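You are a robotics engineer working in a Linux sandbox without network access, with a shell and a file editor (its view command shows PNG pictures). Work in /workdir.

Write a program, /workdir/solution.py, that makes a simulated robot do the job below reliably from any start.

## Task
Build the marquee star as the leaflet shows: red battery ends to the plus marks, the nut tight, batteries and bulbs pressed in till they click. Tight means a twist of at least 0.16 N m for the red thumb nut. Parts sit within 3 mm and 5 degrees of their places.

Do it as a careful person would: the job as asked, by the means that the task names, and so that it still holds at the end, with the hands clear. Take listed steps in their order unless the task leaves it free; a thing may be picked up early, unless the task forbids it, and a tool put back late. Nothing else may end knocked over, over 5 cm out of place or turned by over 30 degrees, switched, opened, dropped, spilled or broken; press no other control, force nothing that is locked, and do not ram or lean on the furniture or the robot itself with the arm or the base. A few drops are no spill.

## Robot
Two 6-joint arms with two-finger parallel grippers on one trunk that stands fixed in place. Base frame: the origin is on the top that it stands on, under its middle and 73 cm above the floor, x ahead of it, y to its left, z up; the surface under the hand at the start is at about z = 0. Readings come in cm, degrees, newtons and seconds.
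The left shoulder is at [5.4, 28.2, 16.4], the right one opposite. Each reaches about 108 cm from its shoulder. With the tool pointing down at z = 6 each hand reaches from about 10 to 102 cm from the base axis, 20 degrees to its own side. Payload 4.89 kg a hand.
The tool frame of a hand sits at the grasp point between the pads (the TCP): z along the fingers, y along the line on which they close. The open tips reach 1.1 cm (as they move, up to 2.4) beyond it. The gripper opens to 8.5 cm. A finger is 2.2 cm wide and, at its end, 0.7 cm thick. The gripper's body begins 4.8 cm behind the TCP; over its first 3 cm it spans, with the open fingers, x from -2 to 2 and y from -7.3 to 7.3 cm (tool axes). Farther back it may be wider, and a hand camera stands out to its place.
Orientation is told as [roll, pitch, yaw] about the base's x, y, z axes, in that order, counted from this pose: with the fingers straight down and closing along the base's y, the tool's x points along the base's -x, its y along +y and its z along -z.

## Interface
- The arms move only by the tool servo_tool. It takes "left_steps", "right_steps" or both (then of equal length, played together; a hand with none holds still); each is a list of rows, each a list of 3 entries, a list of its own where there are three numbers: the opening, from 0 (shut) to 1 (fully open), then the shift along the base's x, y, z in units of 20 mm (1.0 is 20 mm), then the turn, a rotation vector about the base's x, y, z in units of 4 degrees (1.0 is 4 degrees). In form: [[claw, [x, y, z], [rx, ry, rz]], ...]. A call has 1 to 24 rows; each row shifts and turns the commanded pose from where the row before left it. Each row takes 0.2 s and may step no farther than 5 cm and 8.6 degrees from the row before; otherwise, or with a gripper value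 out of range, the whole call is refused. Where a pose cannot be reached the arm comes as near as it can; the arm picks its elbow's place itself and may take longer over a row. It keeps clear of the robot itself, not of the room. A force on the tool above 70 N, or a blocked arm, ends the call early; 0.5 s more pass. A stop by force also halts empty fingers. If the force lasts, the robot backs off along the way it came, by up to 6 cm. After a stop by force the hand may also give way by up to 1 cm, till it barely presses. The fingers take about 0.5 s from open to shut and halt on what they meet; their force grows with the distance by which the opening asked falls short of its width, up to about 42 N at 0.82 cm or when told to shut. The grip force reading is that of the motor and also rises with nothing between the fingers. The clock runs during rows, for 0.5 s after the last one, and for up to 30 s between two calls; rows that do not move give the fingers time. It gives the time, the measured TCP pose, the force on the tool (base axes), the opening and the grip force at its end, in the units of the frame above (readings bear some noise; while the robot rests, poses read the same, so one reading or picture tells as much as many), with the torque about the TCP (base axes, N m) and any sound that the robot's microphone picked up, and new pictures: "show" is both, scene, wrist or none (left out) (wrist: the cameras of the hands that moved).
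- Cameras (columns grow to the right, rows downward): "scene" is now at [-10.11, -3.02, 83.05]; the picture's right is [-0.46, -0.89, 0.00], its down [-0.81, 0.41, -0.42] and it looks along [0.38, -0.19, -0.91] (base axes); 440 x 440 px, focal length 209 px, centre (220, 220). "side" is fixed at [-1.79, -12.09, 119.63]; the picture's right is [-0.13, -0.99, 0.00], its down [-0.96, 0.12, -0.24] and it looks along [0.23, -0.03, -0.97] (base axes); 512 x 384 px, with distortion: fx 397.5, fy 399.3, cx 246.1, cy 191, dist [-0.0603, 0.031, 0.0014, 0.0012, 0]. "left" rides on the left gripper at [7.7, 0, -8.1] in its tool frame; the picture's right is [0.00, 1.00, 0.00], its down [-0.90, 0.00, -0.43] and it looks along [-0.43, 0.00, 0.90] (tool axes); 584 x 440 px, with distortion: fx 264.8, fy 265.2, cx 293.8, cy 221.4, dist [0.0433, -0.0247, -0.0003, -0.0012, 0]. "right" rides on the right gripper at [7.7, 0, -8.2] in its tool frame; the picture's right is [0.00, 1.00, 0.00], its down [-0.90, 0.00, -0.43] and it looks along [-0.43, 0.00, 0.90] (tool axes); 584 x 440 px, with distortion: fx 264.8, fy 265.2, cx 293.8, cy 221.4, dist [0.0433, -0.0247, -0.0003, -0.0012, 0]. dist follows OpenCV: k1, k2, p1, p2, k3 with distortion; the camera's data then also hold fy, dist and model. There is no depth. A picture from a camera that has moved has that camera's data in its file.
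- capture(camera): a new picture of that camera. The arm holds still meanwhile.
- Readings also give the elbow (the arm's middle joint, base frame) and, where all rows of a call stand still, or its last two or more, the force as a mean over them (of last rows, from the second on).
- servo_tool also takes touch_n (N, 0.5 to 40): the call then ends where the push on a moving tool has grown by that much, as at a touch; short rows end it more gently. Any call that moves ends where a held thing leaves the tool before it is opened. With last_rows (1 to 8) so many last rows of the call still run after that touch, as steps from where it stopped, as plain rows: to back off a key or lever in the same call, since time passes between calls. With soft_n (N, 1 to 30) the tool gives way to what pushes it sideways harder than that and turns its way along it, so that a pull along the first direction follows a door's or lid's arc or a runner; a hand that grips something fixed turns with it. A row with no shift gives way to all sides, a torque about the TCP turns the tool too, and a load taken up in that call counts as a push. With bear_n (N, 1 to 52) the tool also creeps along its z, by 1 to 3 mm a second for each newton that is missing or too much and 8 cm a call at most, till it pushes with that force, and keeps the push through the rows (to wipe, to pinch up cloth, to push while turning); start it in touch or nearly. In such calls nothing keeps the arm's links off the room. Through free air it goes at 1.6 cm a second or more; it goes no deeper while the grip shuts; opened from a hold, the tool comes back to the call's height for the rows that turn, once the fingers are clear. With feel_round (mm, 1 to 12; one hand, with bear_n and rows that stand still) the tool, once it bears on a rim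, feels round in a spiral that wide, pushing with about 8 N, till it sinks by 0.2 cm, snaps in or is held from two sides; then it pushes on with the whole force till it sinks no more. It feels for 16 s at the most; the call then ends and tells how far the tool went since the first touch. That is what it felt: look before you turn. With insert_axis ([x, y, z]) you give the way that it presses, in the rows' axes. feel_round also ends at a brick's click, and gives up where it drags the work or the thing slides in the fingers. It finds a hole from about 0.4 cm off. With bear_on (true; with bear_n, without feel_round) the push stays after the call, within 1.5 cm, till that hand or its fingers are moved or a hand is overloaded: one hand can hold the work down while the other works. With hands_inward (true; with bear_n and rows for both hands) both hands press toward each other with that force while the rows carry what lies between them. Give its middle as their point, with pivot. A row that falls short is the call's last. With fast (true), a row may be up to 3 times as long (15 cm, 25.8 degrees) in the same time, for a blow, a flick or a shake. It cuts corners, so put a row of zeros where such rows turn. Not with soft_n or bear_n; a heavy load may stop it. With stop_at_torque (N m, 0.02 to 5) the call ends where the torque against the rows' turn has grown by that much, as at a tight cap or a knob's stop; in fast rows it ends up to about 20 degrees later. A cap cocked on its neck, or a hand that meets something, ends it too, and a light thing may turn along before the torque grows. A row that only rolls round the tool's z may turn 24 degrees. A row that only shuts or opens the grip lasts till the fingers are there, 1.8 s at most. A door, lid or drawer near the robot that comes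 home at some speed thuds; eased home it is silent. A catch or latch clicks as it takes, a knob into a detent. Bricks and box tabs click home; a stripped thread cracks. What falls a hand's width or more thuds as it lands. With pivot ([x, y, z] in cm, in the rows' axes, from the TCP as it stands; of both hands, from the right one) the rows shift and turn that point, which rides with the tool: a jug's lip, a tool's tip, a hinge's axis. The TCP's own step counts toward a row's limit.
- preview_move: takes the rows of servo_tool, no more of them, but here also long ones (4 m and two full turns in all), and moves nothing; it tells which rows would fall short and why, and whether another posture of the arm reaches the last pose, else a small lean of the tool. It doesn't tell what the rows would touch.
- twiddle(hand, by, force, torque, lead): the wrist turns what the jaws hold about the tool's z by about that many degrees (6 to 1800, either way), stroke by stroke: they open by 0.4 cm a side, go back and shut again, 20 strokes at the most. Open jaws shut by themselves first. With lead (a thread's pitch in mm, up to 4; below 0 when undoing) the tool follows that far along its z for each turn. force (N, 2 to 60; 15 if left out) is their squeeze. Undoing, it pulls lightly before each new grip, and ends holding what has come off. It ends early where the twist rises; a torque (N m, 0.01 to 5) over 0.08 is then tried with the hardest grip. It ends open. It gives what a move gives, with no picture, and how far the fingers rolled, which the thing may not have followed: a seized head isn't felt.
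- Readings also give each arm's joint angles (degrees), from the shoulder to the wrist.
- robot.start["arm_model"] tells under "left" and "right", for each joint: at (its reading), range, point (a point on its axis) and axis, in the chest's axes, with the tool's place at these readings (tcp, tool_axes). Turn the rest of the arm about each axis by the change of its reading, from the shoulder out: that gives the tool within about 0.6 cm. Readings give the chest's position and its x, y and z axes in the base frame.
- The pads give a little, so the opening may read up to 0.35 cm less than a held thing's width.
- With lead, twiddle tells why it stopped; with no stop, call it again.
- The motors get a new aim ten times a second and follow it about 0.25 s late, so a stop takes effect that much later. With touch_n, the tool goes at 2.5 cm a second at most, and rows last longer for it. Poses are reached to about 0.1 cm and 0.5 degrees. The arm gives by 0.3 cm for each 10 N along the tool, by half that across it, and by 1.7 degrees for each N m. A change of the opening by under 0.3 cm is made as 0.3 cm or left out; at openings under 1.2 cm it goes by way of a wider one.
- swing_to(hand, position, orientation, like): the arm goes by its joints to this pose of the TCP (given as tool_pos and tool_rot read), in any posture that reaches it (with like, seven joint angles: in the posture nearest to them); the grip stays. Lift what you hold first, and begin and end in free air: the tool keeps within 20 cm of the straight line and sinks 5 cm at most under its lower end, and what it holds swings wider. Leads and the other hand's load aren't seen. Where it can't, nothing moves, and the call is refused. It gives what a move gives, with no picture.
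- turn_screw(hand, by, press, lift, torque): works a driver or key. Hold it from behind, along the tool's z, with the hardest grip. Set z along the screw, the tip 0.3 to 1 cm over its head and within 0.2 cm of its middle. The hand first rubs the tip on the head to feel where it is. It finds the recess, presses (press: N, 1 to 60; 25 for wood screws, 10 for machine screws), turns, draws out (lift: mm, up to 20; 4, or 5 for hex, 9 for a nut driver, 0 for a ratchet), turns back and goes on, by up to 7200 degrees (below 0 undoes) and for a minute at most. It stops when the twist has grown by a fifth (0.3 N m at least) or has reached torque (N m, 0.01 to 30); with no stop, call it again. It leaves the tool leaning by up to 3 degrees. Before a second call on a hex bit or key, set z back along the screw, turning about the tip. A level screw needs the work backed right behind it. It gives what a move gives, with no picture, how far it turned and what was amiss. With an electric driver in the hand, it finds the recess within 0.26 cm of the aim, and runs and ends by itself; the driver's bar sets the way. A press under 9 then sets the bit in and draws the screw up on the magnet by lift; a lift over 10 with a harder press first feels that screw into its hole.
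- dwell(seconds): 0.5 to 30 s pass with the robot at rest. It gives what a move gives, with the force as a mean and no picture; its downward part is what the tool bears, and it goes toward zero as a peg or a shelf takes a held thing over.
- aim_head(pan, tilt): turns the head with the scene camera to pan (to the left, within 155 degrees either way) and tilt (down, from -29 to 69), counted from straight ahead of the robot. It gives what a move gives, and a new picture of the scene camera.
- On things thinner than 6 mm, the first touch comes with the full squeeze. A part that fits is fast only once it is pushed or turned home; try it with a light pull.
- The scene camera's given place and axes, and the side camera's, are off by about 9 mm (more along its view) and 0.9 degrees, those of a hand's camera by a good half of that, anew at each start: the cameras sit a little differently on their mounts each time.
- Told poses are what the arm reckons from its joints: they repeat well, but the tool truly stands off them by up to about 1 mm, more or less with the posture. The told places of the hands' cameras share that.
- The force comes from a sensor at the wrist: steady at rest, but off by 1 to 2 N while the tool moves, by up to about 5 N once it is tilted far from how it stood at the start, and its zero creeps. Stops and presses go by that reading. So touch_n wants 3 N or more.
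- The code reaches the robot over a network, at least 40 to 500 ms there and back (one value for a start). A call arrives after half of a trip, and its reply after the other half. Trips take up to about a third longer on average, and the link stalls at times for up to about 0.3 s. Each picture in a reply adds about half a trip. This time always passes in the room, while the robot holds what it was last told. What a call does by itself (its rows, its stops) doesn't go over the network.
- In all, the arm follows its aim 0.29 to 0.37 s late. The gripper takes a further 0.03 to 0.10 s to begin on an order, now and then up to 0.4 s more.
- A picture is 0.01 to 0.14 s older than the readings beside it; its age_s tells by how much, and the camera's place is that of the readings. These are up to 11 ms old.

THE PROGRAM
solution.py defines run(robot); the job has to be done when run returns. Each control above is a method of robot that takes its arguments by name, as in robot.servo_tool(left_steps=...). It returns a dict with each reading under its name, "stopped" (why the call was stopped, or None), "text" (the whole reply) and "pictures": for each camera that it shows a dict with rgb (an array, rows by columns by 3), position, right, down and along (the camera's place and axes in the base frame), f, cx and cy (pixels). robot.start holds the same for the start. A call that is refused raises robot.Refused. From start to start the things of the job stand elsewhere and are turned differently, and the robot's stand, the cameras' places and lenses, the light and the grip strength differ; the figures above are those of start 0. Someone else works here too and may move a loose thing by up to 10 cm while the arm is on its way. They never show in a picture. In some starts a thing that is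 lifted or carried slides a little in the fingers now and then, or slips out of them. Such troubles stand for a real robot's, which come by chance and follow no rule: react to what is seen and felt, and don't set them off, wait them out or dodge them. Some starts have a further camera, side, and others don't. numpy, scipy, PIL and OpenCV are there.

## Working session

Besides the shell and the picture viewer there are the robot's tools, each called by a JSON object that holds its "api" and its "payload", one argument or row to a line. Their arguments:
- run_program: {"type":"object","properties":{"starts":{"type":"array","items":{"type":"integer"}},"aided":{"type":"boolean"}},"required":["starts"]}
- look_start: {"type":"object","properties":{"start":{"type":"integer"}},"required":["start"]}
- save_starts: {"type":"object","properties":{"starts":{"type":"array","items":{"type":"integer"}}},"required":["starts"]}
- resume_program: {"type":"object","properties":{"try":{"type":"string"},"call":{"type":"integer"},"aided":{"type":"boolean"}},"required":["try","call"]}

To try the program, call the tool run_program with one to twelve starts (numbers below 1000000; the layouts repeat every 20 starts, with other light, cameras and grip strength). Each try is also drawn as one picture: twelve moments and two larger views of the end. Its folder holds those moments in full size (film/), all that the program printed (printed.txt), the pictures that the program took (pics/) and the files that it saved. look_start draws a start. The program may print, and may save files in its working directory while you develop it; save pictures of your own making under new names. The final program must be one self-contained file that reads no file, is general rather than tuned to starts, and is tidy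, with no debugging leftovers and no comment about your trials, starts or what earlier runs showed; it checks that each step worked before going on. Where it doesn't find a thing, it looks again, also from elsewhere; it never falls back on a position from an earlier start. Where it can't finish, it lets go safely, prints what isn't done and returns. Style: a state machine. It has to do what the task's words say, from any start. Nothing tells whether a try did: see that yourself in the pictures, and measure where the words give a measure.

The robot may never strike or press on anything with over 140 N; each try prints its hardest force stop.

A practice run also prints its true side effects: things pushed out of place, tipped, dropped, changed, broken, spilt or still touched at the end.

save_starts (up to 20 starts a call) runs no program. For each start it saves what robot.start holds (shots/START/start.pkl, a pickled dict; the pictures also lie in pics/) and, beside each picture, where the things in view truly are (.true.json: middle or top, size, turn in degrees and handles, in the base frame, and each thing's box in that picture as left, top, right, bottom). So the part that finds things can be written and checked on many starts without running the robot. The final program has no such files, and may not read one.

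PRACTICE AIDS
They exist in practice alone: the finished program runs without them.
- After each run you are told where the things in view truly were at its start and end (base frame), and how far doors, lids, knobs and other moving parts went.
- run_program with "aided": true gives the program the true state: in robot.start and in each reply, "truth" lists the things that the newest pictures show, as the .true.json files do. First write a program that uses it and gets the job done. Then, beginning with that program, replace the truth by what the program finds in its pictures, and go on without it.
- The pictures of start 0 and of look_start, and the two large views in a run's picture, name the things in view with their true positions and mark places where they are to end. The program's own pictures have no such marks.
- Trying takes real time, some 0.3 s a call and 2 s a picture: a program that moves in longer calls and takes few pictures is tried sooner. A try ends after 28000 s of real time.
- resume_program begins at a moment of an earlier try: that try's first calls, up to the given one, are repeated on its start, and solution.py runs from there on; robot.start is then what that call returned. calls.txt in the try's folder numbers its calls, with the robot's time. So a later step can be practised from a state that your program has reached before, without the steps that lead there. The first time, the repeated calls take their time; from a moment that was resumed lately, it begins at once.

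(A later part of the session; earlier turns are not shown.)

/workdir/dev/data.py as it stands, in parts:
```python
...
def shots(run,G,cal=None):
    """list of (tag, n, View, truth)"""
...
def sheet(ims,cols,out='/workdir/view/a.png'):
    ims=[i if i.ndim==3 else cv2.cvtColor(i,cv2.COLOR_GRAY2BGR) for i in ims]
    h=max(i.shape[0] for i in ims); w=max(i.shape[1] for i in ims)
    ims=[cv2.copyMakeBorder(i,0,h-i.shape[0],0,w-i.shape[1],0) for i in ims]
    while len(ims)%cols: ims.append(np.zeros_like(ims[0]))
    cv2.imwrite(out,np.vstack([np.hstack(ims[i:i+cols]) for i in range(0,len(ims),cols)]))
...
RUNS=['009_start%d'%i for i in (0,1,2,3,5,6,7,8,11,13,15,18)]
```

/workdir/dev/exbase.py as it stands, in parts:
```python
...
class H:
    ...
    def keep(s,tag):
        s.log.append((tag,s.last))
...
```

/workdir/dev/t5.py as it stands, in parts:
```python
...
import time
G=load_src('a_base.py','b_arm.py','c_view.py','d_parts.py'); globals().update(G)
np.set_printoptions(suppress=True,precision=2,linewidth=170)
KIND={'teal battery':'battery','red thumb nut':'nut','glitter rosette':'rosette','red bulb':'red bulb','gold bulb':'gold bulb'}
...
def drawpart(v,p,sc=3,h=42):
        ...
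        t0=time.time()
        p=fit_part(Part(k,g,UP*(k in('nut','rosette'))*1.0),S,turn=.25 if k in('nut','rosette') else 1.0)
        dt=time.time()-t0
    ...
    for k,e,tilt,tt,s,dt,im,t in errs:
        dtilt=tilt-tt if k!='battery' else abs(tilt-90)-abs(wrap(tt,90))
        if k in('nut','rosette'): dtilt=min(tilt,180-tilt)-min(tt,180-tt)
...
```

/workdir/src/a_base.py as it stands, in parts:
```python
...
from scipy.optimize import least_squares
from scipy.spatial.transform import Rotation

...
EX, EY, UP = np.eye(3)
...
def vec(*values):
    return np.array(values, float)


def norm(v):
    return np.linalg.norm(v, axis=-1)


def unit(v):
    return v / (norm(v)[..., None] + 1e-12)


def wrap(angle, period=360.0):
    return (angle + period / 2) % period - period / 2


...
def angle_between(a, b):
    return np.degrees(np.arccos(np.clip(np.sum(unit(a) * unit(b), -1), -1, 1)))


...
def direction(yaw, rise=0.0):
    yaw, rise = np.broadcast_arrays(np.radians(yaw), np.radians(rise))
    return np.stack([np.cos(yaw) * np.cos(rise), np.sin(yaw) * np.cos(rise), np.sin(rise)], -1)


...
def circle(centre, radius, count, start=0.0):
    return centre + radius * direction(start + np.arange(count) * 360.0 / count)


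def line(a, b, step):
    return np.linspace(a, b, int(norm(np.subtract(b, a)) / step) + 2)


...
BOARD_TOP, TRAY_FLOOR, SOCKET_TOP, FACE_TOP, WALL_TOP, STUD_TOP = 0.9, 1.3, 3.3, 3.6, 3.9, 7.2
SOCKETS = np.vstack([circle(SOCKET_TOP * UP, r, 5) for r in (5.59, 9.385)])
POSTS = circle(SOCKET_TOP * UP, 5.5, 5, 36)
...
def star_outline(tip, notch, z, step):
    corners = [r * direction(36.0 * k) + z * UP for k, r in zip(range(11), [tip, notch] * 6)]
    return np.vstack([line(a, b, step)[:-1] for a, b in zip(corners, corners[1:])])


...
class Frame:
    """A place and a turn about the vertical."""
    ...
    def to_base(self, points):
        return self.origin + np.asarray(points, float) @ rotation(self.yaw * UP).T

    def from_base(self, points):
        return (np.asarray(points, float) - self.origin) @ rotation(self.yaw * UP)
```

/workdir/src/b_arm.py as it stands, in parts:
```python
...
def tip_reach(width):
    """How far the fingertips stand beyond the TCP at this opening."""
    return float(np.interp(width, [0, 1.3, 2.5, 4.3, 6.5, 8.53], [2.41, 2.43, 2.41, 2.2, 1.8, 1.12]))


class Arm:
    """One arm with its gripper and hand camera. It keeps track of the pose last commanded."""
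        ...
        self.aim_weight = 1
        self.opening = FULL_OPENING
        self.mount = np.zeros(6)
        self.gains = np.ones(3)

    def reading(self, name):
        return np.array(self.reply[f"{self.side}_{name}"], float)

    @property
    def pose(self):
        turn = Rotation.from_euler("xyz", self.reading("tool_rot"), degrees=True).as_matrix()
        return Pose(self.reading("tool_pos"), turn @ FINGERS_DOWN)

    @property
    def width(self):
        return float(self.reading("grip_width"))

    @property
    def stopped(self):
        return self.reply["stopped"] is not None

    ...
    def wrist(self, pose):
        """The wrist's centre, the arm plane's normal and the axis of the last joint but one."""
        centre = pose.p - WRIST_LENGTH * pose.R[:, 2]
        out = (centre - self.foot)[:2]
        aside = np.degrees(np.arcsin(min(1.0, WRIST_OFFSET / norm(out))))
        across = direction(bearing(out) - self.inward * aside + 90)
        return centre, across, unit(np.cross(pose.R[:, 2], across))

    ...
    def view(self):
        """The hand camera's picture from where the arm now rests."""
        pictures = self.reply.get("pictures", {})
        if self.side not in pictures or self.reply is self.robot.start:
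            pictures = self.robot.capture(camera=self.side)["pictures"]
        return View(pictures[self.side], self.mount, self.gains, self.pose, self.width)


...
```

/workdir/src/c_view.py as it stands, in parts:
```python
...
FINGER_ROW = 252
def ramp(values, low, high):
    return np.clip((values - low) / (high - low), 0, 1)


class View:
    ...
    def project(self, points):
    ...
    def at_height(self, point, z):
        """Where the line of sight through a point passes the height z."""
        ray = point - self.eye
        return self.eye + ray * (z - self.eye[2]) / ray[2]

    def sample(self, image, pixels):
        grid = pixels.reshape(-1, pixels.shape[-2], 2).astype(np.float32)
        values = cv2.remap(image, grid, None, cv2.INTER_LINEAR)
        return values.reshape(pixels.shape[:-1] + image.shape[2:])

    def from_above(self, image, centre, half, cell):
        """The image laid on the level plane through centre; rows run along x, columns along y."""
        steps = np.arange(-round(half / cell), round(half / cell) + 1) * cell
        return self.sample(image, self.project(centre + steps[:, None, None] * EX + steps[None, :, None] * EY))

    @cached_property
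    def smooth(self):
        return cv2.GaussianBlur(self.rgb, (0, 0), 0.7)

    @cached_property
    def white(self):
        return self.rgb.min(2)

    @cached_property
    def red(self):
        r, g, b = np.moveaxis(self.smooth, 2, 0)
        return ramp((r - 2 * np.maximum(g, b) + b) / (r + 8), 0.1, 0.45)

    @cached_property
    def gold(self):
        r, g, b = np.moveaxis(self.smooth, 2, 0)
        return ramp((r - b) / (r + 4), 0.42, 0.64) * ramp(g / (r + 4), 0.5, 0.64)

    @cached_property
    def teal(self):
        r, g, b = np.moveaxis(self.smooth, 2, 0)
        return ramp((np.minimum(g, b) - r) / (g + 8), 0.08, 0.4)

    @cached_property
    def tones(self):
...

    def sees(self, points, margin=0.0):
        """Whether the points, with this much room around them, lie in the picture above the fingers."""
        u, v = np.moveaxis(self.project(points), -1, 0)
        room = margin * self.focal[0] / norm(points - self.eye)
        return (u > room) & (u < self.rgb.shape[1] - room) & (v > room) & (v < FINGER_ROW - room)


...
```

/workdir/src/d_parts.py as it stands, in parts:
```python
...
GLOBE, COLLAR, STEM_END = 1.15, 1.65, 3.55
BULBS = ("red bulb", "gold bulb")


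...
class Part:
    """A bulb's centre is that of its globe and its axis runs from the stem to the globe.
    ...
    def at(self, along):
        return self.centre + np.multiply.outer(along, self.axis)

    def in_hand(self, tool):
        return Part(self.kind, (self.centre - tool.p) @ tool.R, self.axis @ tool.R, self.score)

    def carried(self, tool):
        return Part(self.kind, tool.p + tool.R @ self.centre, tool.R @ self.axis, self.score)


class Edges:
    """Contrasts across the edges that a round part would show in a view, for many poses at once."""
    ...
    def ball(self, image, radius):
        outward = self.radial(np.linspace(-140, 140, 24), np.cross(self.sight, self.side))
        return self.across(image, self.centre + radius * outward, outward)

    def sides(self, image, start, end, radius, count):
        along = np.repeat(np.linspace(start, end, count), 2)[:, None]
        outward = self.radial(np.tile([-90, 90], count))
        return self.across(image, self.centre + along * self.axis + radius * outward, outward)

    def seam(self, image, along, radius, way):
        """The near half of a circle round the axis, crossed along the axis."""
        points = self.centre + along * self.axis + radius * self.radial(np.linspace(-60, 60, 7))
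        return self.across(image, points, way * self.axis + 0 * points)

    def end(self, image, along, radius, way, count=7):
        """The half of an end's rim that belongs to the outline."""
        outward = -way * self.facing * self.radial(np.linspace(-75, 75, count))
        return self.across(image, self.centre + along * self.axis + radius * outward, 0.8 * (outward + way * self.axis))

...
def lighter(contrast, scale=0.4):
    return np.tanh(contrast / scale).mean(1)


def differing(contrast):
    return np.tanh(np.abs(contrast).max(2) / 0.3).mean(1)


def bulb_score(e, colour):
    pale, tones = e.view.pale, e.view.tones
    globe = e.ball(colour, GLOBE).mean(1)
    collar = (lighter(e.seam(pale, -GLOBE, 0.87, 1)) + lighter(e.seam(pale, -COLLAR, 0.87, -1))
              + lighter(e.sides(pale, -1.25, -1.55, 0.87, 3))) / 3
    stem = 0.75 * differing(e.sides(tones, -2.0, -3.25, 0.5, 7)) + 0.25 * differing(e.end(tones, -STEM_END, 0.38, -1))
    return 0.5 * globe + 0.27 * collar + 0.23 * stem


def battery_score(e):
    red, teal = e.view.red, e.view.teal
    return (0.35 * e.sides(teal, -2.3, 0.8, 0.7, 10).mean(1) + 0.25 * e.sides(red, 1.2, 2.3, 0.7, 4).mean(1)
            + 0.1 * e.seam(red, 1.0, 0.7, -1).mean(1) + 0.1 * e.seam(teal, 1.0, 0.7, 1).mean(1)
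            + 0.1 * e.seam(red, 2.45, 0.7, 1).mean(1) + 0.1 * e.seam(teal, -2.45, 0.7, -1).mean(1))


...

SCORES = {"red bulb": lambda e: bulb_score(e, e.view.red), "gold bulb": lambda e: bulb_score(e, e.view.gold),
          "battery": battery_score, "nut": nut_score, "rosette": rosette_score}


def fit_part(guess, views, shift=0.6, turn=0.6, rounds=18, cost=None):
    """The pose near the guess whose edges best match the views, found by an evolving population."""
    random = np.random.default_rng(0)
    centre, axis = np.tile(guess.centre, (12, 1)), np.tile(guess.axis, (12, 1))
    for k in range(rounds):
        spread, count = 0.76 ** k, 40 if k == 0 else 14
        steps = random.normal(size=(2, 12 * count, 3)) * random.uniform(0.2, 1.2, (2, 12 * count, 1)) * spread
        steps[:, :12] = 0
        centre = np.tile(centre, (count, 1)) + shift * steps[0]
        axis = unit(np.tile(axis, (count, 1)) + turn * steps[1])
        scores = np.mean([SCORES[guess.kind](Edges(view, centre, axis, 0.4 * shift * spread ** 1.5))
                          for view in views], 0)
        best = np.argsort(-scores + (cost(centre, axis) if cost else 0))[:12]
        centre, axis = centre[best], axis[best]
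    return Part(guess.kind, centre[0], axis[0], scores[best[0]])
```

```bash
cd /workdir/dev; cat > t8.py <<'EOF'
from t5 import *
items=[]
for run in RUNS:
    V,cal=shots(run,G)
    for t in sorted({v.tag for v in V if v.tag.startswith('close')}):
        S=[v for v in V if v.tag==t]
        c=np.mean([v.eye+19*(v.tool.R@np.array([-np.sin(np.radians(12)),0,np.cos(np.radians(12))])) for v in S],0)
        T=min([x for x in S[0].truth if x['name'] in KIND],key=lambda x:norm(x['centre']-c)); k=KIND[T['name']]; C=np.array(T['centre'])
        if 'bulb' not in k: continue
        P=C+circle(np.zeros(3),1.15,36); v=S[0]; m=cv2.GaussianBlur(v.red if 'red' in k else v.gold,(0,0),6)
        g=P[v.sample(m,v.project(P)[None])[0].argmax()]
        base=.9 if T['centre'][2]>1.65 else 0
        p=fit_part(Part(k,g,unit(g-C)),S,turn=.3,cost=lambda c,a:.002*(angle_between(a,UP)-T['tilt'])**2)
        items.append((p,S,T))
pickle.dump([(p.kind,p.centre,p.axis,T) for p,S,T in items],open('/tmp/b.pkl','wb'))
def scan(name,f,vals):
    print(name,' '.join(f'{x:.2f}:{np.mean([f(Edges(v,p.centre[None],p.axis[None],0),x,p)[0] for p,S,T in items for v in S]):.2f}' for x in vals))
col=lambda e,p:e.view.red if 'red' in p.kind else e.view.gold
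for k in ('red','gold'):
    its=items; items=[i for i in its if k in i[0].kind]
    scan('globe'+k,lambda e,x,p:e.ball(col(e,p),x).mean(1),np.arange(1.0,1.3,.03))
    scan('globe tone'+k,lambda e,x,p:differing(e.ball(e.view.tones,x)/3),np.arange(1.0,1.3,.03))
    print('z',np.median([p.centre[2]-(.9 if T['centre'][2]>1.65 else 0) for p,S,T in items if T['tilt']==78]))
    items=its
scan('seam1',lambda e,x,p:lighter(e.seam(e.view.pale,-x,.87,1),1),np.arange(1.0,1.35,.04))
scan('seam2',lambda e,x,p:lighter(e.seam(e.view.pale,-x,.87,-1),1),np.arange(1.45,1.85,.04))
scan('collar r',lambda e,x,p:lighter(e.sides(e.view.pale,-1.25,-1.55,x,3),1),np.arange(.72,1.05,.03))
scan('stem r',lambda e,x,p:differing(e.sides(e.view.tones,-2,-3.2,x,7)),np.arange(.3,.7,.04))
scan('stem r+',lambda e,x,p:lighter(e.sides(e.view.pale,-2,-3.2,x,7)),np.arange(.3,.7,.04))
scan('end',lambda e,x,p:differing(e.end(e.view.tones,-x,.38,-1)),np.arange(3.3,3.9,.05))
scan('end+',lambda e,x,p:lighter(e.end(e.view.pale,-x,.38,-1)),np.arange(3.3,3.9,.05))
print([T['size'] for p,S,T in items[:2]])
sheet([drawpart(v,p) for p,S,T in items[:14] for v in S],7)
EOF
python t8.py
```

```text
globered 1.00:0.32 1.03:0.48 1.06:0.63 1.09:0.73 1.12:0.76 1.15:0.70 1.18:0.57 1.21:0.41 1.24:0.26 1.27:0.14 1.30:0.06
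globe tonered 1.00:0.40 1.03:0.45 1.06:0.46 1.09:0.44 1.12:0.41 1.15:0.38 1.18:0.33 1.21:0.28 1.24:0.23 1.27:0.17 1.30:0.13
z 1.1195063398125158
globegold 1.00:0.43 1.03:0.49 1.06:0.54 1.09:0.56 1.12:0.53 1.15:0.47 1.18:0.37 1.21:0.27 1.24:0.17 1.27:0.10 1.30:0.05
globe tonegold 1.00:0.24 1.03:0.27 1.06:0.30 1.09:0.33 1.12:0.33 1.15:0.33 1.18:0.30 1.21:0.27 1.24:0.23 1.27:0.20 1.30:0.18
z 0.9731422196551521
seam1 1.00:0.41 1.04:0.50 1.08:0.54 1.12:0.51 1.16:0.42 1.20:0.30 1.24:0.18 1.28:0.09 1.32:0.03
seam2 1.45:0.13 1.49:0.23 1.53:0.31 1.57:0.37 1.61:0.36 1.65:0.30 1.69:0.20 1.73:0.10 1.77:0.02 1.81:-0.02 1.85:-0.03
collar r 0.72:0.11 0.75:0.16 0.78:0.22 0.81:0.27 0.84:0.31 0.87:0.31 0.90:0.28 0.93:0.21 0.96:0.13 0.99:0.04 1.02:-0.03 1.05:-0.08
stem r 0.30:0.48 0.34:0.50 0.38:0.54 0.42:0.60 0.46:0.65 0.50:0.65 0.54:0.59 0.58:0.43 0.62:0.31 0.66:0.33
stem r+ 0.30:0.32 0.34:0.34 0.38:0.37 0.42:0.42 0.46:0.46 0.50:0.46 0.54:0.40 0.58:0.25 0.62:0.04 0.66:-0.14
end 3.30:0.29 3.35:0.29 3.40:0.31 3.45:0.34 3.50:0.39 3.55:0.42 3.60:0.43 3.65:0.41 3.70:0.34 3.75:0.27 3.80:0.24 3.85:0.24 3.90:0.25
end+ 3.30:0.14 3.35:0.14 3.40:0.14 3.45:0.16 3.50:0.18 3.55:0.20 3.60:0.19 3.65:0.15 3.70:0.08 3.75:-0.01 3.80:-0.09 3.85:-0.13 3.90:-0.15
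[[2.3, 2.3, 4.7], [2.3, 2.3, 4.7]]
```

View /workdir/view/a.png

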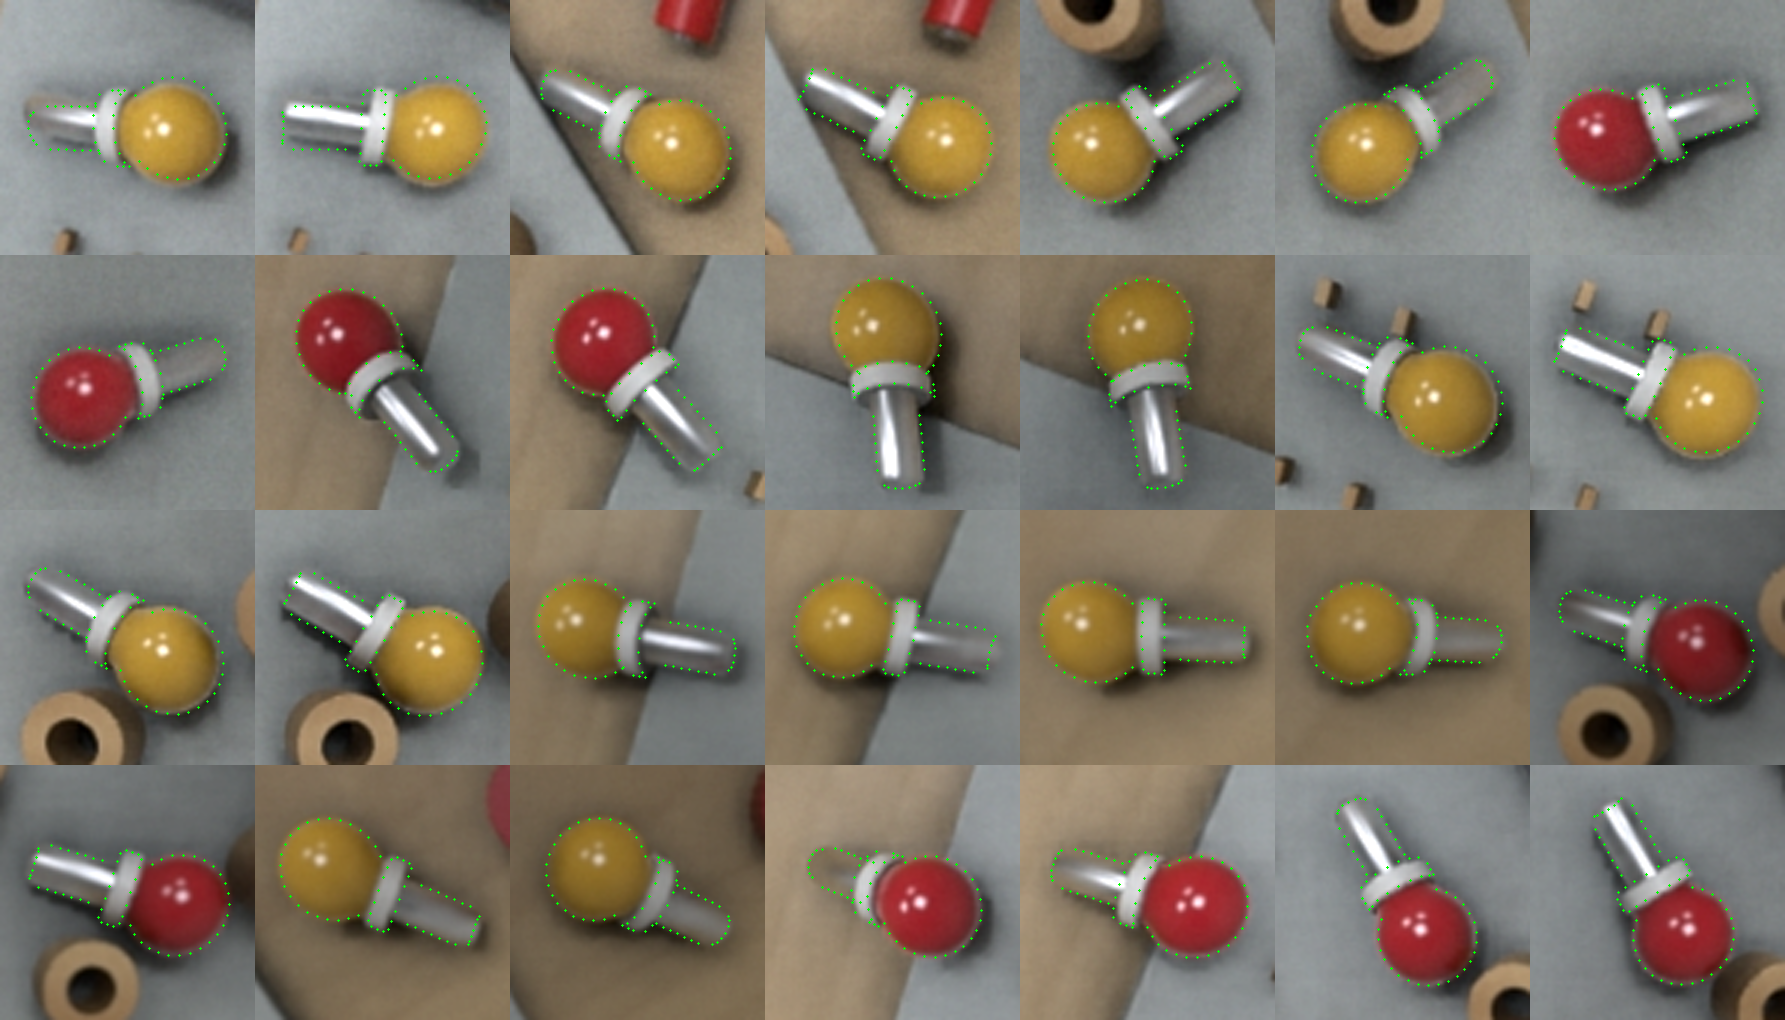

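```bash
cd /workdir; python - <<'EOF'
s=open('src/d_parts.py').read()
a=s.index('def bulb_score'); b=s.index('def battery_score')
s=s[:a]+'''def bulb_score(e, colour, radius):
    pale, tones = e.view.pale, e.view.tones
    collar = (lighter(e.seam(pale, -1.09, 0.86, 1), 0.6) + lighter(e.seam(pale, -1.59, 0.86, -1), 0.6)
              + lighter(e.sides(pale, -1.2, -1.5, 0.86, 3))) / 3
    flanks, tip = e.sides(tones, -2.0, -3.25, 0.485, 7), e.end(tones, -3.58, 0.38, -1)
    stem = 0.4 * differing(flanks) + 0.35 * lighter(flanks[..., 2]) + 0.25 * differing(tip)
    return 0.5 * e.ball(colour, radius).mean(1) + 0.27 * collar + 0.23 * stem


'''+s[b:]
s=s.replace('bulb_score(e, e.view.red)','bulb_score(e, e.view.red, 1.115)').replace(' "gold bulb": lambda e: bulb_score(e, e.view.gold)','\n          "gold bulb": lambda e: bulb_score(e, e.view.gold, 1.095)')
open('src/d_parts.py','w').write(s)
s=open('dev/t5.py').read()
s=s.replace("abs(tilt-90)-abs(wrap(tt,90))","abs(tilt-90)-(0 if T['foot_top_z'][1]-T['foot_top_z'][0]<1.7 or tt>90 else tt)")
open('dev/t5.py','w').write(s)
EOF
cd dev; python t5.py | tail -42
```

```text
009_start0 close1 battery [-0.01  0.02 -0.13] 85 134 0.63
009_start0 close3 gold bulb [ 0.02  0.01 -0.02] 84 78 0.58
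009_start0 close5 red bulb [0.03 0.07 0.1 ] 83 78 0.68
009_start0 close7 rosette [ 0.09 -0.01  0.07] 15 0 0.79
009_start1 close3 gold bulb [-0.04 -0.11  0.01] 83 78 0.51
009_start2 close7 rosette [ 0.15 -0.1   0.04] 20 0 0.72
009_start3 close2 red bulb [ 0.07 -0.15  0.17] 82 78 0.6
009_start3 close7 nut [ 0.08 -0.05 -0.03] 7 0 0.78
009_start5 close0 battery [-0.15 -0.05 -0.21] 86 19 0.65
009_start5 close1 battery [-0.   -0.08 -0.02] 104 21 0.7
009_start5 close3 nut [-0.08 -0.04  0.08] 5 0 0.78
009_start5 close5 rosette [ 0.03 -0.14  0.01] 18 0 0.82
009_start6 close2 battery [ 0.03  0.   -0.12] 85 0 0.68
009_start6 close6 nut [-0.01 -0.02  0.03] 5 0 0.75
009_start6 close7 rosette [-0.07 -0.24  0.02] 22 0 0.64
009_start7 close0 battery [ 0.06  0.12 -0.03] 84 168 0.65
009_start7 close4 nut [0.06 0.01 0.07] 10 0 0.75
009_start7 close6 battery [ 0.07 -0.03  0.03] 100 17 0.68
009_start7 close7 rosette [0.03 0.16 0.25] 8 0 0.69
009_start8 close6 gold bulb [ 0.11 -0.06  0.11] 85 78 0.61
009_start8 close7 rosette [ 0.13 -0.01  0.25] 7 0 0.85
009_start11 close0 battery [-0.02  0.06 -0.08] 87 11 0.69
009_start11 close2 battery [-0.    0.09 -0.03] 88 11 0.72
009_start11 close3 nut [0.02 0.33 0.03] 7 24 0.73
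009_start11 close4 gold bulb [ 0.2   0.39 -0.45] 45 78 0.53
009_start11 close6 rosette [-0.09  0.14  0.14] 11 0 0.69
009_start13 close0 battery [ 0.03  0.1  -0.05] 71 16 0.66
009_start13 close4 rosette [0.15 0.14 0.11] 6 0 0.8
009_start13 close7 nut [0.09 0.18 0.08] 6 0 0.78
009_start18 close0 nut [ 0.04 -0.07 -0.07] 33 42 0.61
009_start18 close2 gold bulb [ 0.12 -0.12  0.07] 87 78 0.58
009_start18 close4 red bulb [0.09 0.02 0.23] 81 78 0.64
009_start18 close7 rosette [ 0.26 -0.14  0.11] 16 0 0.77
gold bulb 30 med [-0.   -0.01  0.03  2.29  0.66  0.08] sd [0.05 0.06 0.1  6.83 0.08 0.  ] minscore 0.45
battery 24 med [ 0.01 -0.   -0.04  2.76  0.68  0.05] sd [0.05 0.06 0.07 6.51 0.04 0.  ] minscore 0.63
red bulb 18 med [-0.03  0.01  0.1   1.14  0.68  0.08] sd [0.04 0.06 0.06 1.65 0.05 0.  ] minscore 0.6
nut 12 med [0.   0.01 0.02 3.89 0.77 0.05] sd [0.03 0.06 0.05 7.18 0.05 0.  ] minscore 0.61
rosette 12 med [ 0.02 -0.02  0.09  9.68  0.79  0.06] sd [0.07 0.06 0.08 6.89 0.07 0.  ] minscore 0.64
```

```bash
cd /workdir/dev; cat > t9.py <<'EOF'
from t5 import *
st=pickle.load(open('/workdir/shots/0/start.pkl','rb'))
print(st['arm_model']['left'])
class Rb: start=st
a=Arm(Rb,'left'); print(a.wrist(a.pose), a.pose.p)
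print([k for k in st])
EOF
python t9.py; cat ../runs/009_start0/calls.txt | head -5
```

```text
{'at': [2.63, 10.96, 0.0, 82.1, 93.09, 89.92, 2.71], 'range': [[-170.0, 170.0], [-95.0, 112.0], [0.0, 0.0], [2.0, 164.0], [-66.0, 273.0], [-170.0, 170.0], [-175.0, 175.0]], 'point': [[6.0, 42.0, 0.0], [5.37, 28.21, 0.0], [5.37, 28.21, 0.0], [14.04, 40.93, 41.73], [53.14, 39.14, 39.64], [52.56, 26.45, 39.64], [62.55, 25.97, 29.65]], 'axis': [[0.0, 0.0, -1.0], [0.0459, 0.9989, 0.0], [0.0, 0.0, 0.0], [0.0459, 0.9989, 0.0], [-0.0459, -0.9989, 0.0], [0.9989, -0.0459, 0.0007], [-0.0006, 0.0015, 1.0]], 'slides': [False, False, False, False, False, False, False], 'tcp': [62.56, 25.95, 15.44], 'tool_axes': [[-1.0, -0.0014, -0.0006], [-0.0014, 1.0, -0.0015], [0.0006, -0.0015, -1.0]]}
(array([62.55, 25.98, 56.04]), array([0.05, 1.  , 0.  ]), array([ 1.  , -0.05,  0.  ])) [62.55 25.94 31.84]
['stopped', 'text', 't', 'left_tool_pos', 'left_tool_rot', 'left_wrist_force', 'left_moment', 'left_grip_width', 'left_gripper_force', 'left_joint angles', 'left_elbow', 'right_tool_pos', 'right_tool_rot', 'right_wrist_force', 'right_moment', 'right_grip_width', 'right_gripper_force', 'right_joint angles', 'right_elbow', 'chest position', 'chest axes', 'head pan, tilt', 'pictures', 'arm_model']
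1 2.5 s servo_tool
2 4.3 s servo_tool
3 4.8 s preview_move
4 7.0 s servo_tool
5 7.6 s preview_move
```

View /workdir/runs/009_start0/film.png

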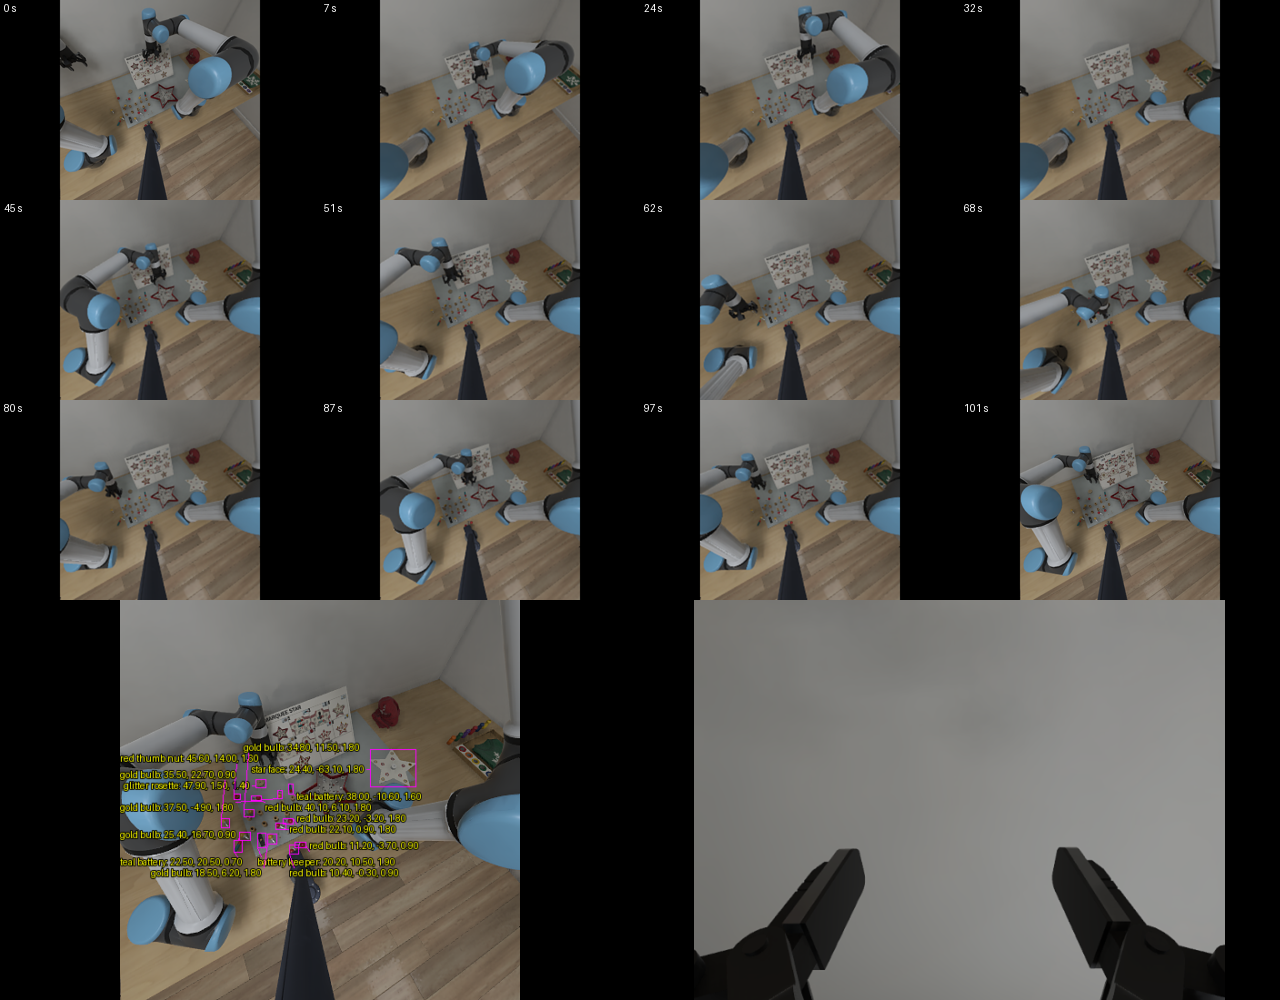

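```bash
cd /workdir; python - <<'EOF'
s=open('src/d_parts.py').read()
s=s.replace('''BULBS = ("red bulb", "gold bulb")
''','''BULBS, DISCS = ("red bulb", "gold bulb"), ("rosette", "nut")


def balls(points, radius):
    return np.c_[np.reshape(points, (-1, 3)), np.broadcast_to(radius, np.size(points) // 3)]


# Each kind as a cluster of balls: across the axis (level), across it again, along it, radius.
BULB_BODY = balls(np.outer([0, -1.35, -2.1, -2.6, -3.1], UP), [GLOBE, 0.82, 0.5, 0.5, 0.5])
BODIES = {"red bulb": BULB_BODY, "gold bulb": BULB_BODY,
          "battery": balls(np.outer(np.linspace(-1.85, 1.85, 7), UP), 0.7),
          "keeper": balls([(x, 0, z) for x in (-0.68, 0, 0.68) for z in np.linspace(-2.68, 2.68, 11)], 0.22),
          "rosette": balls(np.vstack([circle(0 * UP, 1.65, 14), circle(0 * UP, 0.8, 5)]), 0.45),
          "nut": balls([circle(z * UP, 0.9, 10) for z in (-0.3, 0.3)], 0.35)}


def body(kind, centre, axis):
    """The centres of a kind's balls for many poses at once."""
    level = unit(np.cross(UP, axis) + 1e-6 * EY)
    return centre[..., None, :] + BODIES[kind][:, :3] @ np.stack([level, np.cross(axis, level), axis], -2)
''')
s=s.replace('''    def in_hand(self, tool):''','''    @property
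    def balls(self):
        return balls(body(self.kind, self.centre, self.axis), BODIES[self.kind][:, 3])

    def in_hand(self, tool):''')
s=s.replace('''SCORES = {''','''def keeper_score(e):
    level = unit(np.cross(UP, e.axis))
    top = e.centre + 0.2 * np.cross(e.axis, level)
    along, across = np.linspace(-2.6, 2.6, 9)[:, None] * e.axis, np.linspace(-0.7, 0.7, 5)[:, None] * level
    rims = [(top + along + 0.9 * way * level, way * level) for way in (1, -1)]
    rims += [(top + across + 2.9 * way * e.axis, way * e.axis) for way in (1, -1)]
    outline = [-lighter(e.across(e.view.bright, points, outward + 0 * points)) for points, outward in rims]
    outward = np.concatenate([np.cos(a) * level + np.sin(a) * e.axis for a in np.arange(12) * np.pi / 6], 1)
    return 0.2 * sum(outline) + 0.2 * lighter(e.across(e.view.bright, top + 0.48 * outward, outward))


SCORES = {''')
s=s.replace('"battery": battery_score, ','"battery": battery_score, "keeper": keeper_score, ')
s=s.replace('''def fit_part(guess, views, shift=0.6, turn=0.6, rounds=18, cost=None):
    """The pose near the guess whose edges best match the views, found by an evolving population."""''','''def fit_part(guess, views, shift, turn, cost, rounds=18):
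    """The pose near the guess whose edges best match the views, found by an evolving population.

    cost(kind, centres, axes) weighs against poses that are unlikely for other reasons.
    """''')
s=s.replace("(cost(centre, axis) if cost else 0)","cost(guess.kind, centre, axis)")
open('src/d_parts.py','w').write(s)

s=open('src/c_view.py').read()
s=s.replace('''    def sees(self''','''    @cached_property
    def dark(self):
        return ramp(cv2.blur(self.bright, (61, 61)) - self.bright, 0.25, 0.55) * (1 - self.beige)

    def ray(self, pixel):
        matrix = np.array([[self.focal[0], 0, self.middle[0]], [0, self.focal[1], self.middle[1]], [0, 0, 1]])
        return self.axes @ np.r_[cv2.undistortPoints(vec([pixel]), matrix, self.dist).ravel(), 1]

    def spots(self, image, size, z):
        """The places at height z where the image has a blob of about this size."""
        blur = 0.5 * size * self.focal[0] / (self.eye[2] - z)
        level = cv2.GaussianBlur(image, (0, 0), blur)
        peaks = (level > 0.42) & (level >= cv2.dilate(level, np.ones((int(2 * blur) * 2 + 1,) * 2)))
        _, _, _, pixels = cv2.connectedComponentsWithStats(peaks[:FINGER_ROW].astype(np.uint8))
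        return [self.at_height(self.eye + self.ray(pixel), z) for pixel in pixels[1:]]

    def sees(self''')
open('src/c_view.py','w').write(s)
EOF
cat > src/e_bench.py <<'EOF'
# ---------------------------------------------------------------- the bench round the tray (tray's frame)

BOARD_LOW, BOARD_HIGH = vec(-13.55, -41.9, -9.0), vec(42.0, 41.9, BOARD_TOP)
LEAFLET_FOOT, LEAFLET_HALF, LEAFLET_RISE, ROOM_WALL = 18.8, 21.0, 29.7 * direction(0, 60.5), 43.5
CUPS = np.array([(-2.02 + 6.05 * i, 17.4 + 5.45 * j, 0) for i in range(2) for j in range(5)])
PINS = np.array([(x, y, 0) for x in (-10.2, -8.4) for y in (18.1, 22.0, 25.9, 29.8)])
KEEPER_PEG = vec(-7.95, 37.5, 0)


def columns(feet, heights, radius):
    return balls(np.reshape(feet, (-1, 1, 3)) * (EX + EY) + np.outer(heights, UP), radius)


FIXTURES = np.vstack([
    columns(CUPS, [1.5, 2.1], 1.1), columns([circle(cup, 0.75, 8) for cup in CUPS], [2.85], 0.36),
    columns(PINS, [1.3, 1.8], 0.33), columns(KEEPER_PEG, [1.3, 2.0, 2.6], 0.45),
    columns(star_outline(13.6, 6.55, 0, 0.45), [2.0, 2.9, WALL_TOP - 0.25], 0.25),
    columns(circle(0 * UP, 7.5, 5, 36), [1.7, 2.6], 0.65), columns(0 * UP, np.arange(3.6, STUD_TOP, 0.47), 0.32),
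    balls([line(foot, foot + LEAFLET_RISE, 1.3) for foot in
           line(vec(LEAFLET_FOOT + 0.9, -20.3, BOARD_TOP), vec(LEAFLET_FOOT + 0.9, 20.3, BOARD_TOP), 1.3)], 1.0)])
TRAY_INSIDE = np.vstack([
    columns([circle(socket, 0.6, 6) for socket in SOCKETS], [2.0, SOCKET_TOP - 0.28], 0.28),
    columns(POSTS, [2.0, SOCKET_TOP - 0.4], 0.4), columns(0 * UP, [1.7, 2.3, 2.9], 0.45),
    columns([(x + side, y, 0) for x in (-2.03, 2.03) for side in (-0.9, 0.9) for y in (-1.85, -1.55, 1.55, 1.85)],
            [1.6, 2.0], 0.17),
    columns([(x + side, y, 0) for x in (-2.03, 2.03) for side in (-0.4, 0, 0.4) for y in (-2.8, 2.8)], [1.9, 2.5], 0.17)])

# The gripper as boxes: x from and to, y from and to (from the pad's face or the middle), height over the tips.
FINGER_BOXES = np.array([(-1.1, 1.1, 0, 0.75, 0, 3.8), (-0.8, 0.8, 0, 1.4, 1.2, 3.8),
                         (-1.35, 1.35, 0, 2.2, 3.0, 4.0), (-1.4, 1.4, 0, 3.1, 3.8, 5.5)])
BODY_BOXES = np.array([(-2.0, 2.0, 1.0, 7.0, 5.3, 10), (-2.0, 2.0, -1, 7.0, 7.0, 10),
                       (-5.7, 3.9, -1, 3.9, 10, 24), (3.9, 10.0, -1, 4.5, 9.5, 14)])


def hand_boxes(opening):
    """Middles and half sizes of the boxes of one half of the gripper, in the tool's frame."""
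    boxes = np.vstack([FINGER_BOXES + opening / 2 * vec(0, 0, 1, 1, 0, 0), BODY_BOXES]).reshape(-1, 3, 2)
    boxes[:, 2] = np.where(np.arange(len(boxes)) < len(boxes) - 3, tip_reach(opening), 2.4)[:, None] - boxes[:, 2]
    return boxes.mean(2), np.ptp(boxes, axis=2) / 2


def box_distance(offset, half):
    beyond = np.abs(offset) - half
    return norm(np.maximum(beyond, 0)) + np.minimum(beyond.max(-1), 0)


def inside_star(points, tip=13.4, notch=6.4):
    turn = np.radians(np.abs(wrap(np.degrees(np.arctan2(points[..., 1], points[..., 0])), 72)))
    reach = np.hypot(points[..., 0], points[..., 1])
    edge = notch * direction(36) - tip * EX
    return (reach * np.cos(turn) - tip) * edge[1] - reach * np.sin(turn) * edge[0] < 0


class Bench:
    """What stands on the table: the board with its fixtures, the loose parts and the fitted ones."""

    def __init__(self, tray):
        self.tray, self.loose, self.fitted, self.face_on = tray, [], [], False

    def height_over_ground(self, points):
        local = self.tray.from_base(points)
        board = box_distance(local - (BOARD_LOW + BOARD_HIGH) / 2, (BOARD_HIGH - BOARD_LOW) / 2)
        star = np.where(inside_star(local), local[..., 2] - (FACE_TOP if self.face_on else TRAY_FLOOR), np.inf)
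        return np.minimum(np.minimum(local[..., 2], board), star)

    def ground(self, point):
        high = point * (EX + EY) + 1000 * UP
        return round(1000 - self.height_over_ground(high), 1) if inside_star(self.tray.from_base(point)) else (
            BOARD_TOP * np.all((BOARD_LOW < self.tray.from_base(point))[:2] & (self.tray.from_base(point) < BOARD_HIGH)[:2]))

    def unrest(self, kind, centres, axes):
        """How far poses are from lying at rest: as low as may be, but not in the ground."""
        points = body(kind, centres, axes)
        gap = (self.height_over_ground(points) - BODIES[kind][:, 3]).min(-1)
        return 0.12 * (points[..., 2].mean(-1) - gap) + 0.08 * np.abs(gap) + 0.2 * np.maximum(-gap - 0.15, 0)

    def leaflet_hides(self, view, point):
        eye, point = self.tray.from_base([view.eye, point])
        normal = unit(np.cross(EY, LEAFLET_RISE))
        near, far = (np.array([eye, point]) - vec(LEAFLET_FOOT, 0, BOARD_TOP)) @ normal
        return near * far < 0 and abs((eye + (point - eye) * near / (near - far))[1]) < LEAFLET_HALF + 0.5

    def obstacles(self, skip=None):
        fixed = FIXTURES if self.face_on else np.vstack([FIXTURES, TRAY_INSIDE])
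        parts = [part.balls for part in self.loose + self.fitted if part is not skip]
        return np.vstack([balls(self.tray.to_base(fixed[:, :3]), fixed[:, 3])] + parts)

    def clearance(self, arm, poses, opening, skip=None, held=None):
        """For each pose, the room left round the hand, the wrist and a held part (3 at the most)."""
        things = self.obstacles(skip)
        middles, halves = hand_boxes(opening)
        corners = (middles[:, None] + halves[:, None] * np.array(list(product((-1, 1), repeat=3)))).reshape(-1, 3)
        corners = balls([corners, corners * (1, -1, 1)], 0.0)
        room = []
        for pose in poses:
            local = (things[:, :3] - pose.p) @ pose.R
            local[:, 1] = np.abs(local[:, 1])
            near = box_distance(local - vec(2, 0, -10), vec(8, 8, 13)) < 4
            gaps = [box_distance(local[near, None] - middles, halves).min(1) - things[near, 3]]
            centre, across, axis = arm.wrist(pose)
            own = balls([centre - back * axis - aside * arm.inward * across
                         for back, aside in ((-1, 0), (5, 0), (11, 0), (10, 6.5), (10, 13))], 5.8)
            if held:
                own = np.vstack([own, held.carried(pose).balls])
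            gaps.append((cdist(things[:, :3], own[:, :3]) - things[:, 3:] - own[:, 3]).min(0))
            own = np.vstack([own, balls(pose.p + corners[:, :3] @ pose.R.T, 0.0)])
            gaps.append(self.height_over_ground(own[:, :3]) - own[:, 3])
            gaps.append(ROOM_WALL - self.tray.from_base(own[:, :3])[:, 0] - own[:, 3])
            room.append(np.concatenate(gaps).min(initial=3.0))
        return np.array(room)

    def identify(self, kind, place, views, least=LEAST_SCORE):
        """The part of this kind that lies at the place, or None."""
        views = [view for view in views if view.sees(place, 2.5) and not self.leaflet_hides(view, place)]
        views = sorted(views, key=lambda view: norm(view.eye - place))[:3]
        if not views:
            return None
        guess = Part(kind, place, UP * (kind in DISCS))
        part = fit_part(guess, views, 0.7, 0.3 if kind in DISCS else 1.0, self.unrest)
        part = fit_part(part, views, 0.15, 0.4, self.unrest, 12)
        return part if part.score > least[kind] else None

    def find_parts(self, views, known=()):
        """All parts that the views show, apart from the known ones."""
        found = []
        for colour, size, kinds in SIGNS:
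            spots = [(view, spot) for view in views for spot in view.spots(getattr(view, colour), size, 1.7)]
            tried = []
            for view, spot in sorted(spots, key=lambda s: norm(s[0].eye - s[1])):
                spot = view.at_height(spot, self.ground(spot) + 0.9)
                taken = [part.balls for part in found + list(known)] + tried
                if self.leaflet_hides(view, spot) or any((norm(b[:, :3] - spot) - b[:, 3]).min() < 0.3 for b in taken):
                    continue
                tried.append(balls(spot, 0.3))
                parts = [part for part in (self.identify(kind, spot, views) for kind in kinds) if part]
                best = max(parts, key=lambda part: part.score, default=None)
                if best and all(norm(best.centre - other.centre) > 1.3 for other in found + list(known)):
                    found.append(best)
        return found


EOF
cat >> src/d_parts.py <<'EOF'
EOF
python - <<'EOF'
s=open('/workdir/src/d_parts.py').read()
s=s.replace('''

def fit_part(''','''LEAST_SCORE = {"red bulb": 0.0, "gold bulb": 0.0, "battery": 0.0, "keeper": 0.0, "nut": 0.0, "rosette": 0.0}
SIGNS = [("teal", 0.9, ["battery"]), ("gold", 1.15, ["gold bulb"]), ("red", 1.15, ["red bulb", "nut"]),
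         ("glitter", 2.0, ["rosette"]), ("dark", 1.3, ["keeper"])]


def fit_part(''')
open('/workdir/src/d_parts.py','w').write(s)
s=open('/workdir/src/a_base.py').read()
s=s.replace("from scipy.spatial.transform","from scipy.spatial.distance import cdist\nfrom scipy.spatial.transform")
open('/workdir/src/a_base.py','w').write(s)
s=open('/workdir/dev/t5.py').read()
s=s.replace("'d_parts.py')","'d_parts.py','e_bench.py')").replace("KIND={","KIND={'battery keeper':'keeper',")
s=s.replace("p=fit_part(Part(k,g,UP*(k in('nut','rosette'))*1.0),S,turn=.25 if k in('nut','rosette') else 1.0)","p=Bench(Frame(*cal['tray'])).identify(k,g,S)")
open('/workdir/dev/t5.py','w').write(s)
EOF
cd dev; python t5.py | tail -32
cat > t10.py <<'EOF'
from t5 import *
good={};bad={}
for run in RUNS:
    V,cal=shots(run,G); S=[v for v in V if v.tag=='survey']; B=Bench(Frame(*cal['tray']))
    T={(t['name'],tuple(t['centre'])):t for v in S for t in v.truth if t['name'] in KIND}; T=list(T.values())
    t0=time.time(); P=B.find_parts(S); dt=time.time()-t0; hit=set(); keep=[]
    for p in P:
        c=p.at(-1.2) if 'bulb' in p.kind else p.centre
        d=[(norm(c-t['centre']),i) for i,t in enumerate(T) if KIND[t['name']]==p.kind]
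        if d and min(d)[0]<.8: good.setdefault(p.kind,[]).append((p.score,min(d)[0])); hit.add(min(d)[1]); keep.append(p)
        else: bad.setdefault(p.kind,[]).append((round(p.score,2),run[9:],B.tray.from_base(p.centre).round(1)))
    pickle.dump([(p.kind,p.centre,p.axis,p.score) for p in keep],open(f'/workdir/runs/{run}/parts.pkl','wb'))
    print(run,len(T),len(P),round(dt,1),'missed',[(t['name'],t['centre']) for i,t in enumerate(T) if i not in hit])
for k in good: g=np.array(good[k]); print(k,len(g),np.sort(g[:,0])[:5],np.sort(g[:,1])[-4:],'BAD',len(bad.get(k,[])),sorted(bad.get(k,[]),key=lambda b:-b[0])[:4])
EOF
python t10.py
```

```text
009_start0 close7 rosette [ 0.08 -0.01  0.1 ] 12 0 0.79
009_start5 close0 battery [-0.16 -0.08 -0.11] 90 19 0.63
009_start5 close1 battery [ 0.   -0.08 -0.03] 104 21 0.7
009_start5 close5 rosette [-0.01 -0.1   0.16] 13 0 0.81
009_start7 close4 nut [0.06 0.03 0.03] 7 0 0.75
009_start7 close6 battery [ 0.07 -0.03  0.03] 100 17 0.69
009_start7 close7 rosette [0.03 0.17 0.22] 8 0 0.69
009_start8 close7 rosette [0.12 0.   0.24] 5 0 0.86
009_start11 close0 battery [-0.02  0.05 -0.05] 88 11 0.69
009_start11 close2 battery [-0.    0.08 -0.02] 89 11 0.72
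009_start11 close3 nut [ 0.01  0.32 -0.03] 7 24 0.73
009_start11 close6 rosette [-0.04  0.13  0.22] 7 0 0.68
009_start13 close0 battery [ 0.03  0.11 -0.08] 71 16 0.66
009_start13 close4 rosette [0.15 0.14 0.11] 6 0 0.8
009_start13 close7 nut [0.1  0.17 0.06] 5 0 0.78
009_start18 close7 rosette [ 0.21 -0.1   0.19] 6 0 0.74
gold bulb 30 med [-0.   -0.01 -0.    0.05  0.66  0.13] sd [0.04 0.04 0.06 1.59 0.08 0.  ] minscore 0.44
battery 24 med [ 0.01 -0.   -0.03  0.66  0.69  0.1 ] sd [0.05 0.06 0.05 6.69 0.04 0.  ] minscore 0.61
red bulb 18 med [-0.02  0.01  0.04 -0.21  0.68  0.13] sd [0.05 0.05 0.05 0.54 0.05 0.  ] minscore 0.6
nut 12 med [-0.    0.01  0.01  2.11  0.77  0.09] sd [0.02 0.06 0.04 5.91 0.04 0.  ] minscore 0.63
rosette 12 med [ 0.01 -0.02  0.12  5.81  0.79  0.09] sd [0.05 0.03 0.08 3.79 0.08 0.  ] minscore 0.6
009_start0 15 38 6.1 missed []
009_start1 15 40 5.7 missed []
009_start2 15 33 4.7 missed [('red bulb', [35.8, 3.6, 1.8]), ('gold bulb', [30.3, -6.2, 1.8])]
009_start3 15 34 4.9 missed []
009_start5 15 43 7.6 missed []
009_start6 15 30 4.4 missed []
009_start7 15 37 5.4 missed []
009_start8 15 30 4.8 missed [('teal battery', [14.9, 2.9, 1.6])]
009_start11 15 33 5.7 missed []
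009_start13 15 43 7.2 missed []
009_start15 15 36 6.8 missed []
009_start18 15 36 6.1 missed []
battery 23 [0.62 0.63 0.64 0.66 0.66] [0.18 0.18 0.22 0.25] BAD 1 [(np.float32(0.37), '8', array([-13.2,  36.5,   1.6]))]
gold bulb 59 [0.43 0.48 0.5  0.5  0.51] [0.24 0.3  0.31 0.47] BAD 1 [(np.float32(0.48), '2', array([-1.8, 26.1,  2.2]))]
red bulb 59 [0.63 0.64 0.67 0.67 0.67] [0.25 0.26 0.26 0.28] BAD 62 [(np.float32(0.52), '18', array([-6.3, -7.8,  2. ])), (np.float32(0.51), '0', array([ 4.1, -9.6,  3. ])), (np.float32(0.51), '2', array([ 3.5, 36.4,  2.2])), (np.float32(0.47), '2', array([12.7, -1.1,  2.1]))]
nut 12 [0.68 0.68 0.71 0.77 0.78] [0.17 0.19 0.2  0.37] BAD 106 [(np.float32(0.62), '13', array([ 0.8, -9.9,  2.2])), (np.float32(0.61), '7', array([-7.6,  1. ,  2.2])), (np.float32(0.61), '15', array([ 0.3, -9.4,  2.2])), (np.float32(0.6), '15', array([-7.7,  1.1,  2.2]))]
rosette 12 [0.67 0.69 0.77 0.8  0.84] [0.19 0.21 0.25 0.53] BAD 3 [(np.float32(0.58), '7', array([-31.1,  66.3,   1.5])), (np.float32(0.41), '13', array([-27.4,  64.2,   1. ])), (np.float32(0.38), '13', array([-25.9, -13.3,   1.1]))]
keeper 12 [0.55 0.58 0.59 0.6  0.61] [0.32 0.36 0.36 0.47] BAD 83 [(np.float32(0.41), '1', array([11.4, -0.2,  2.1])), (np.float32(0.4), '13', array([11.3, -0.2,  2.1])), (np.float32(0.4), '15', array([11.3, -0.2,  2.1])), (np.float32(0.39), '7', array([11.4, -0.4,  1.9]))]
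```

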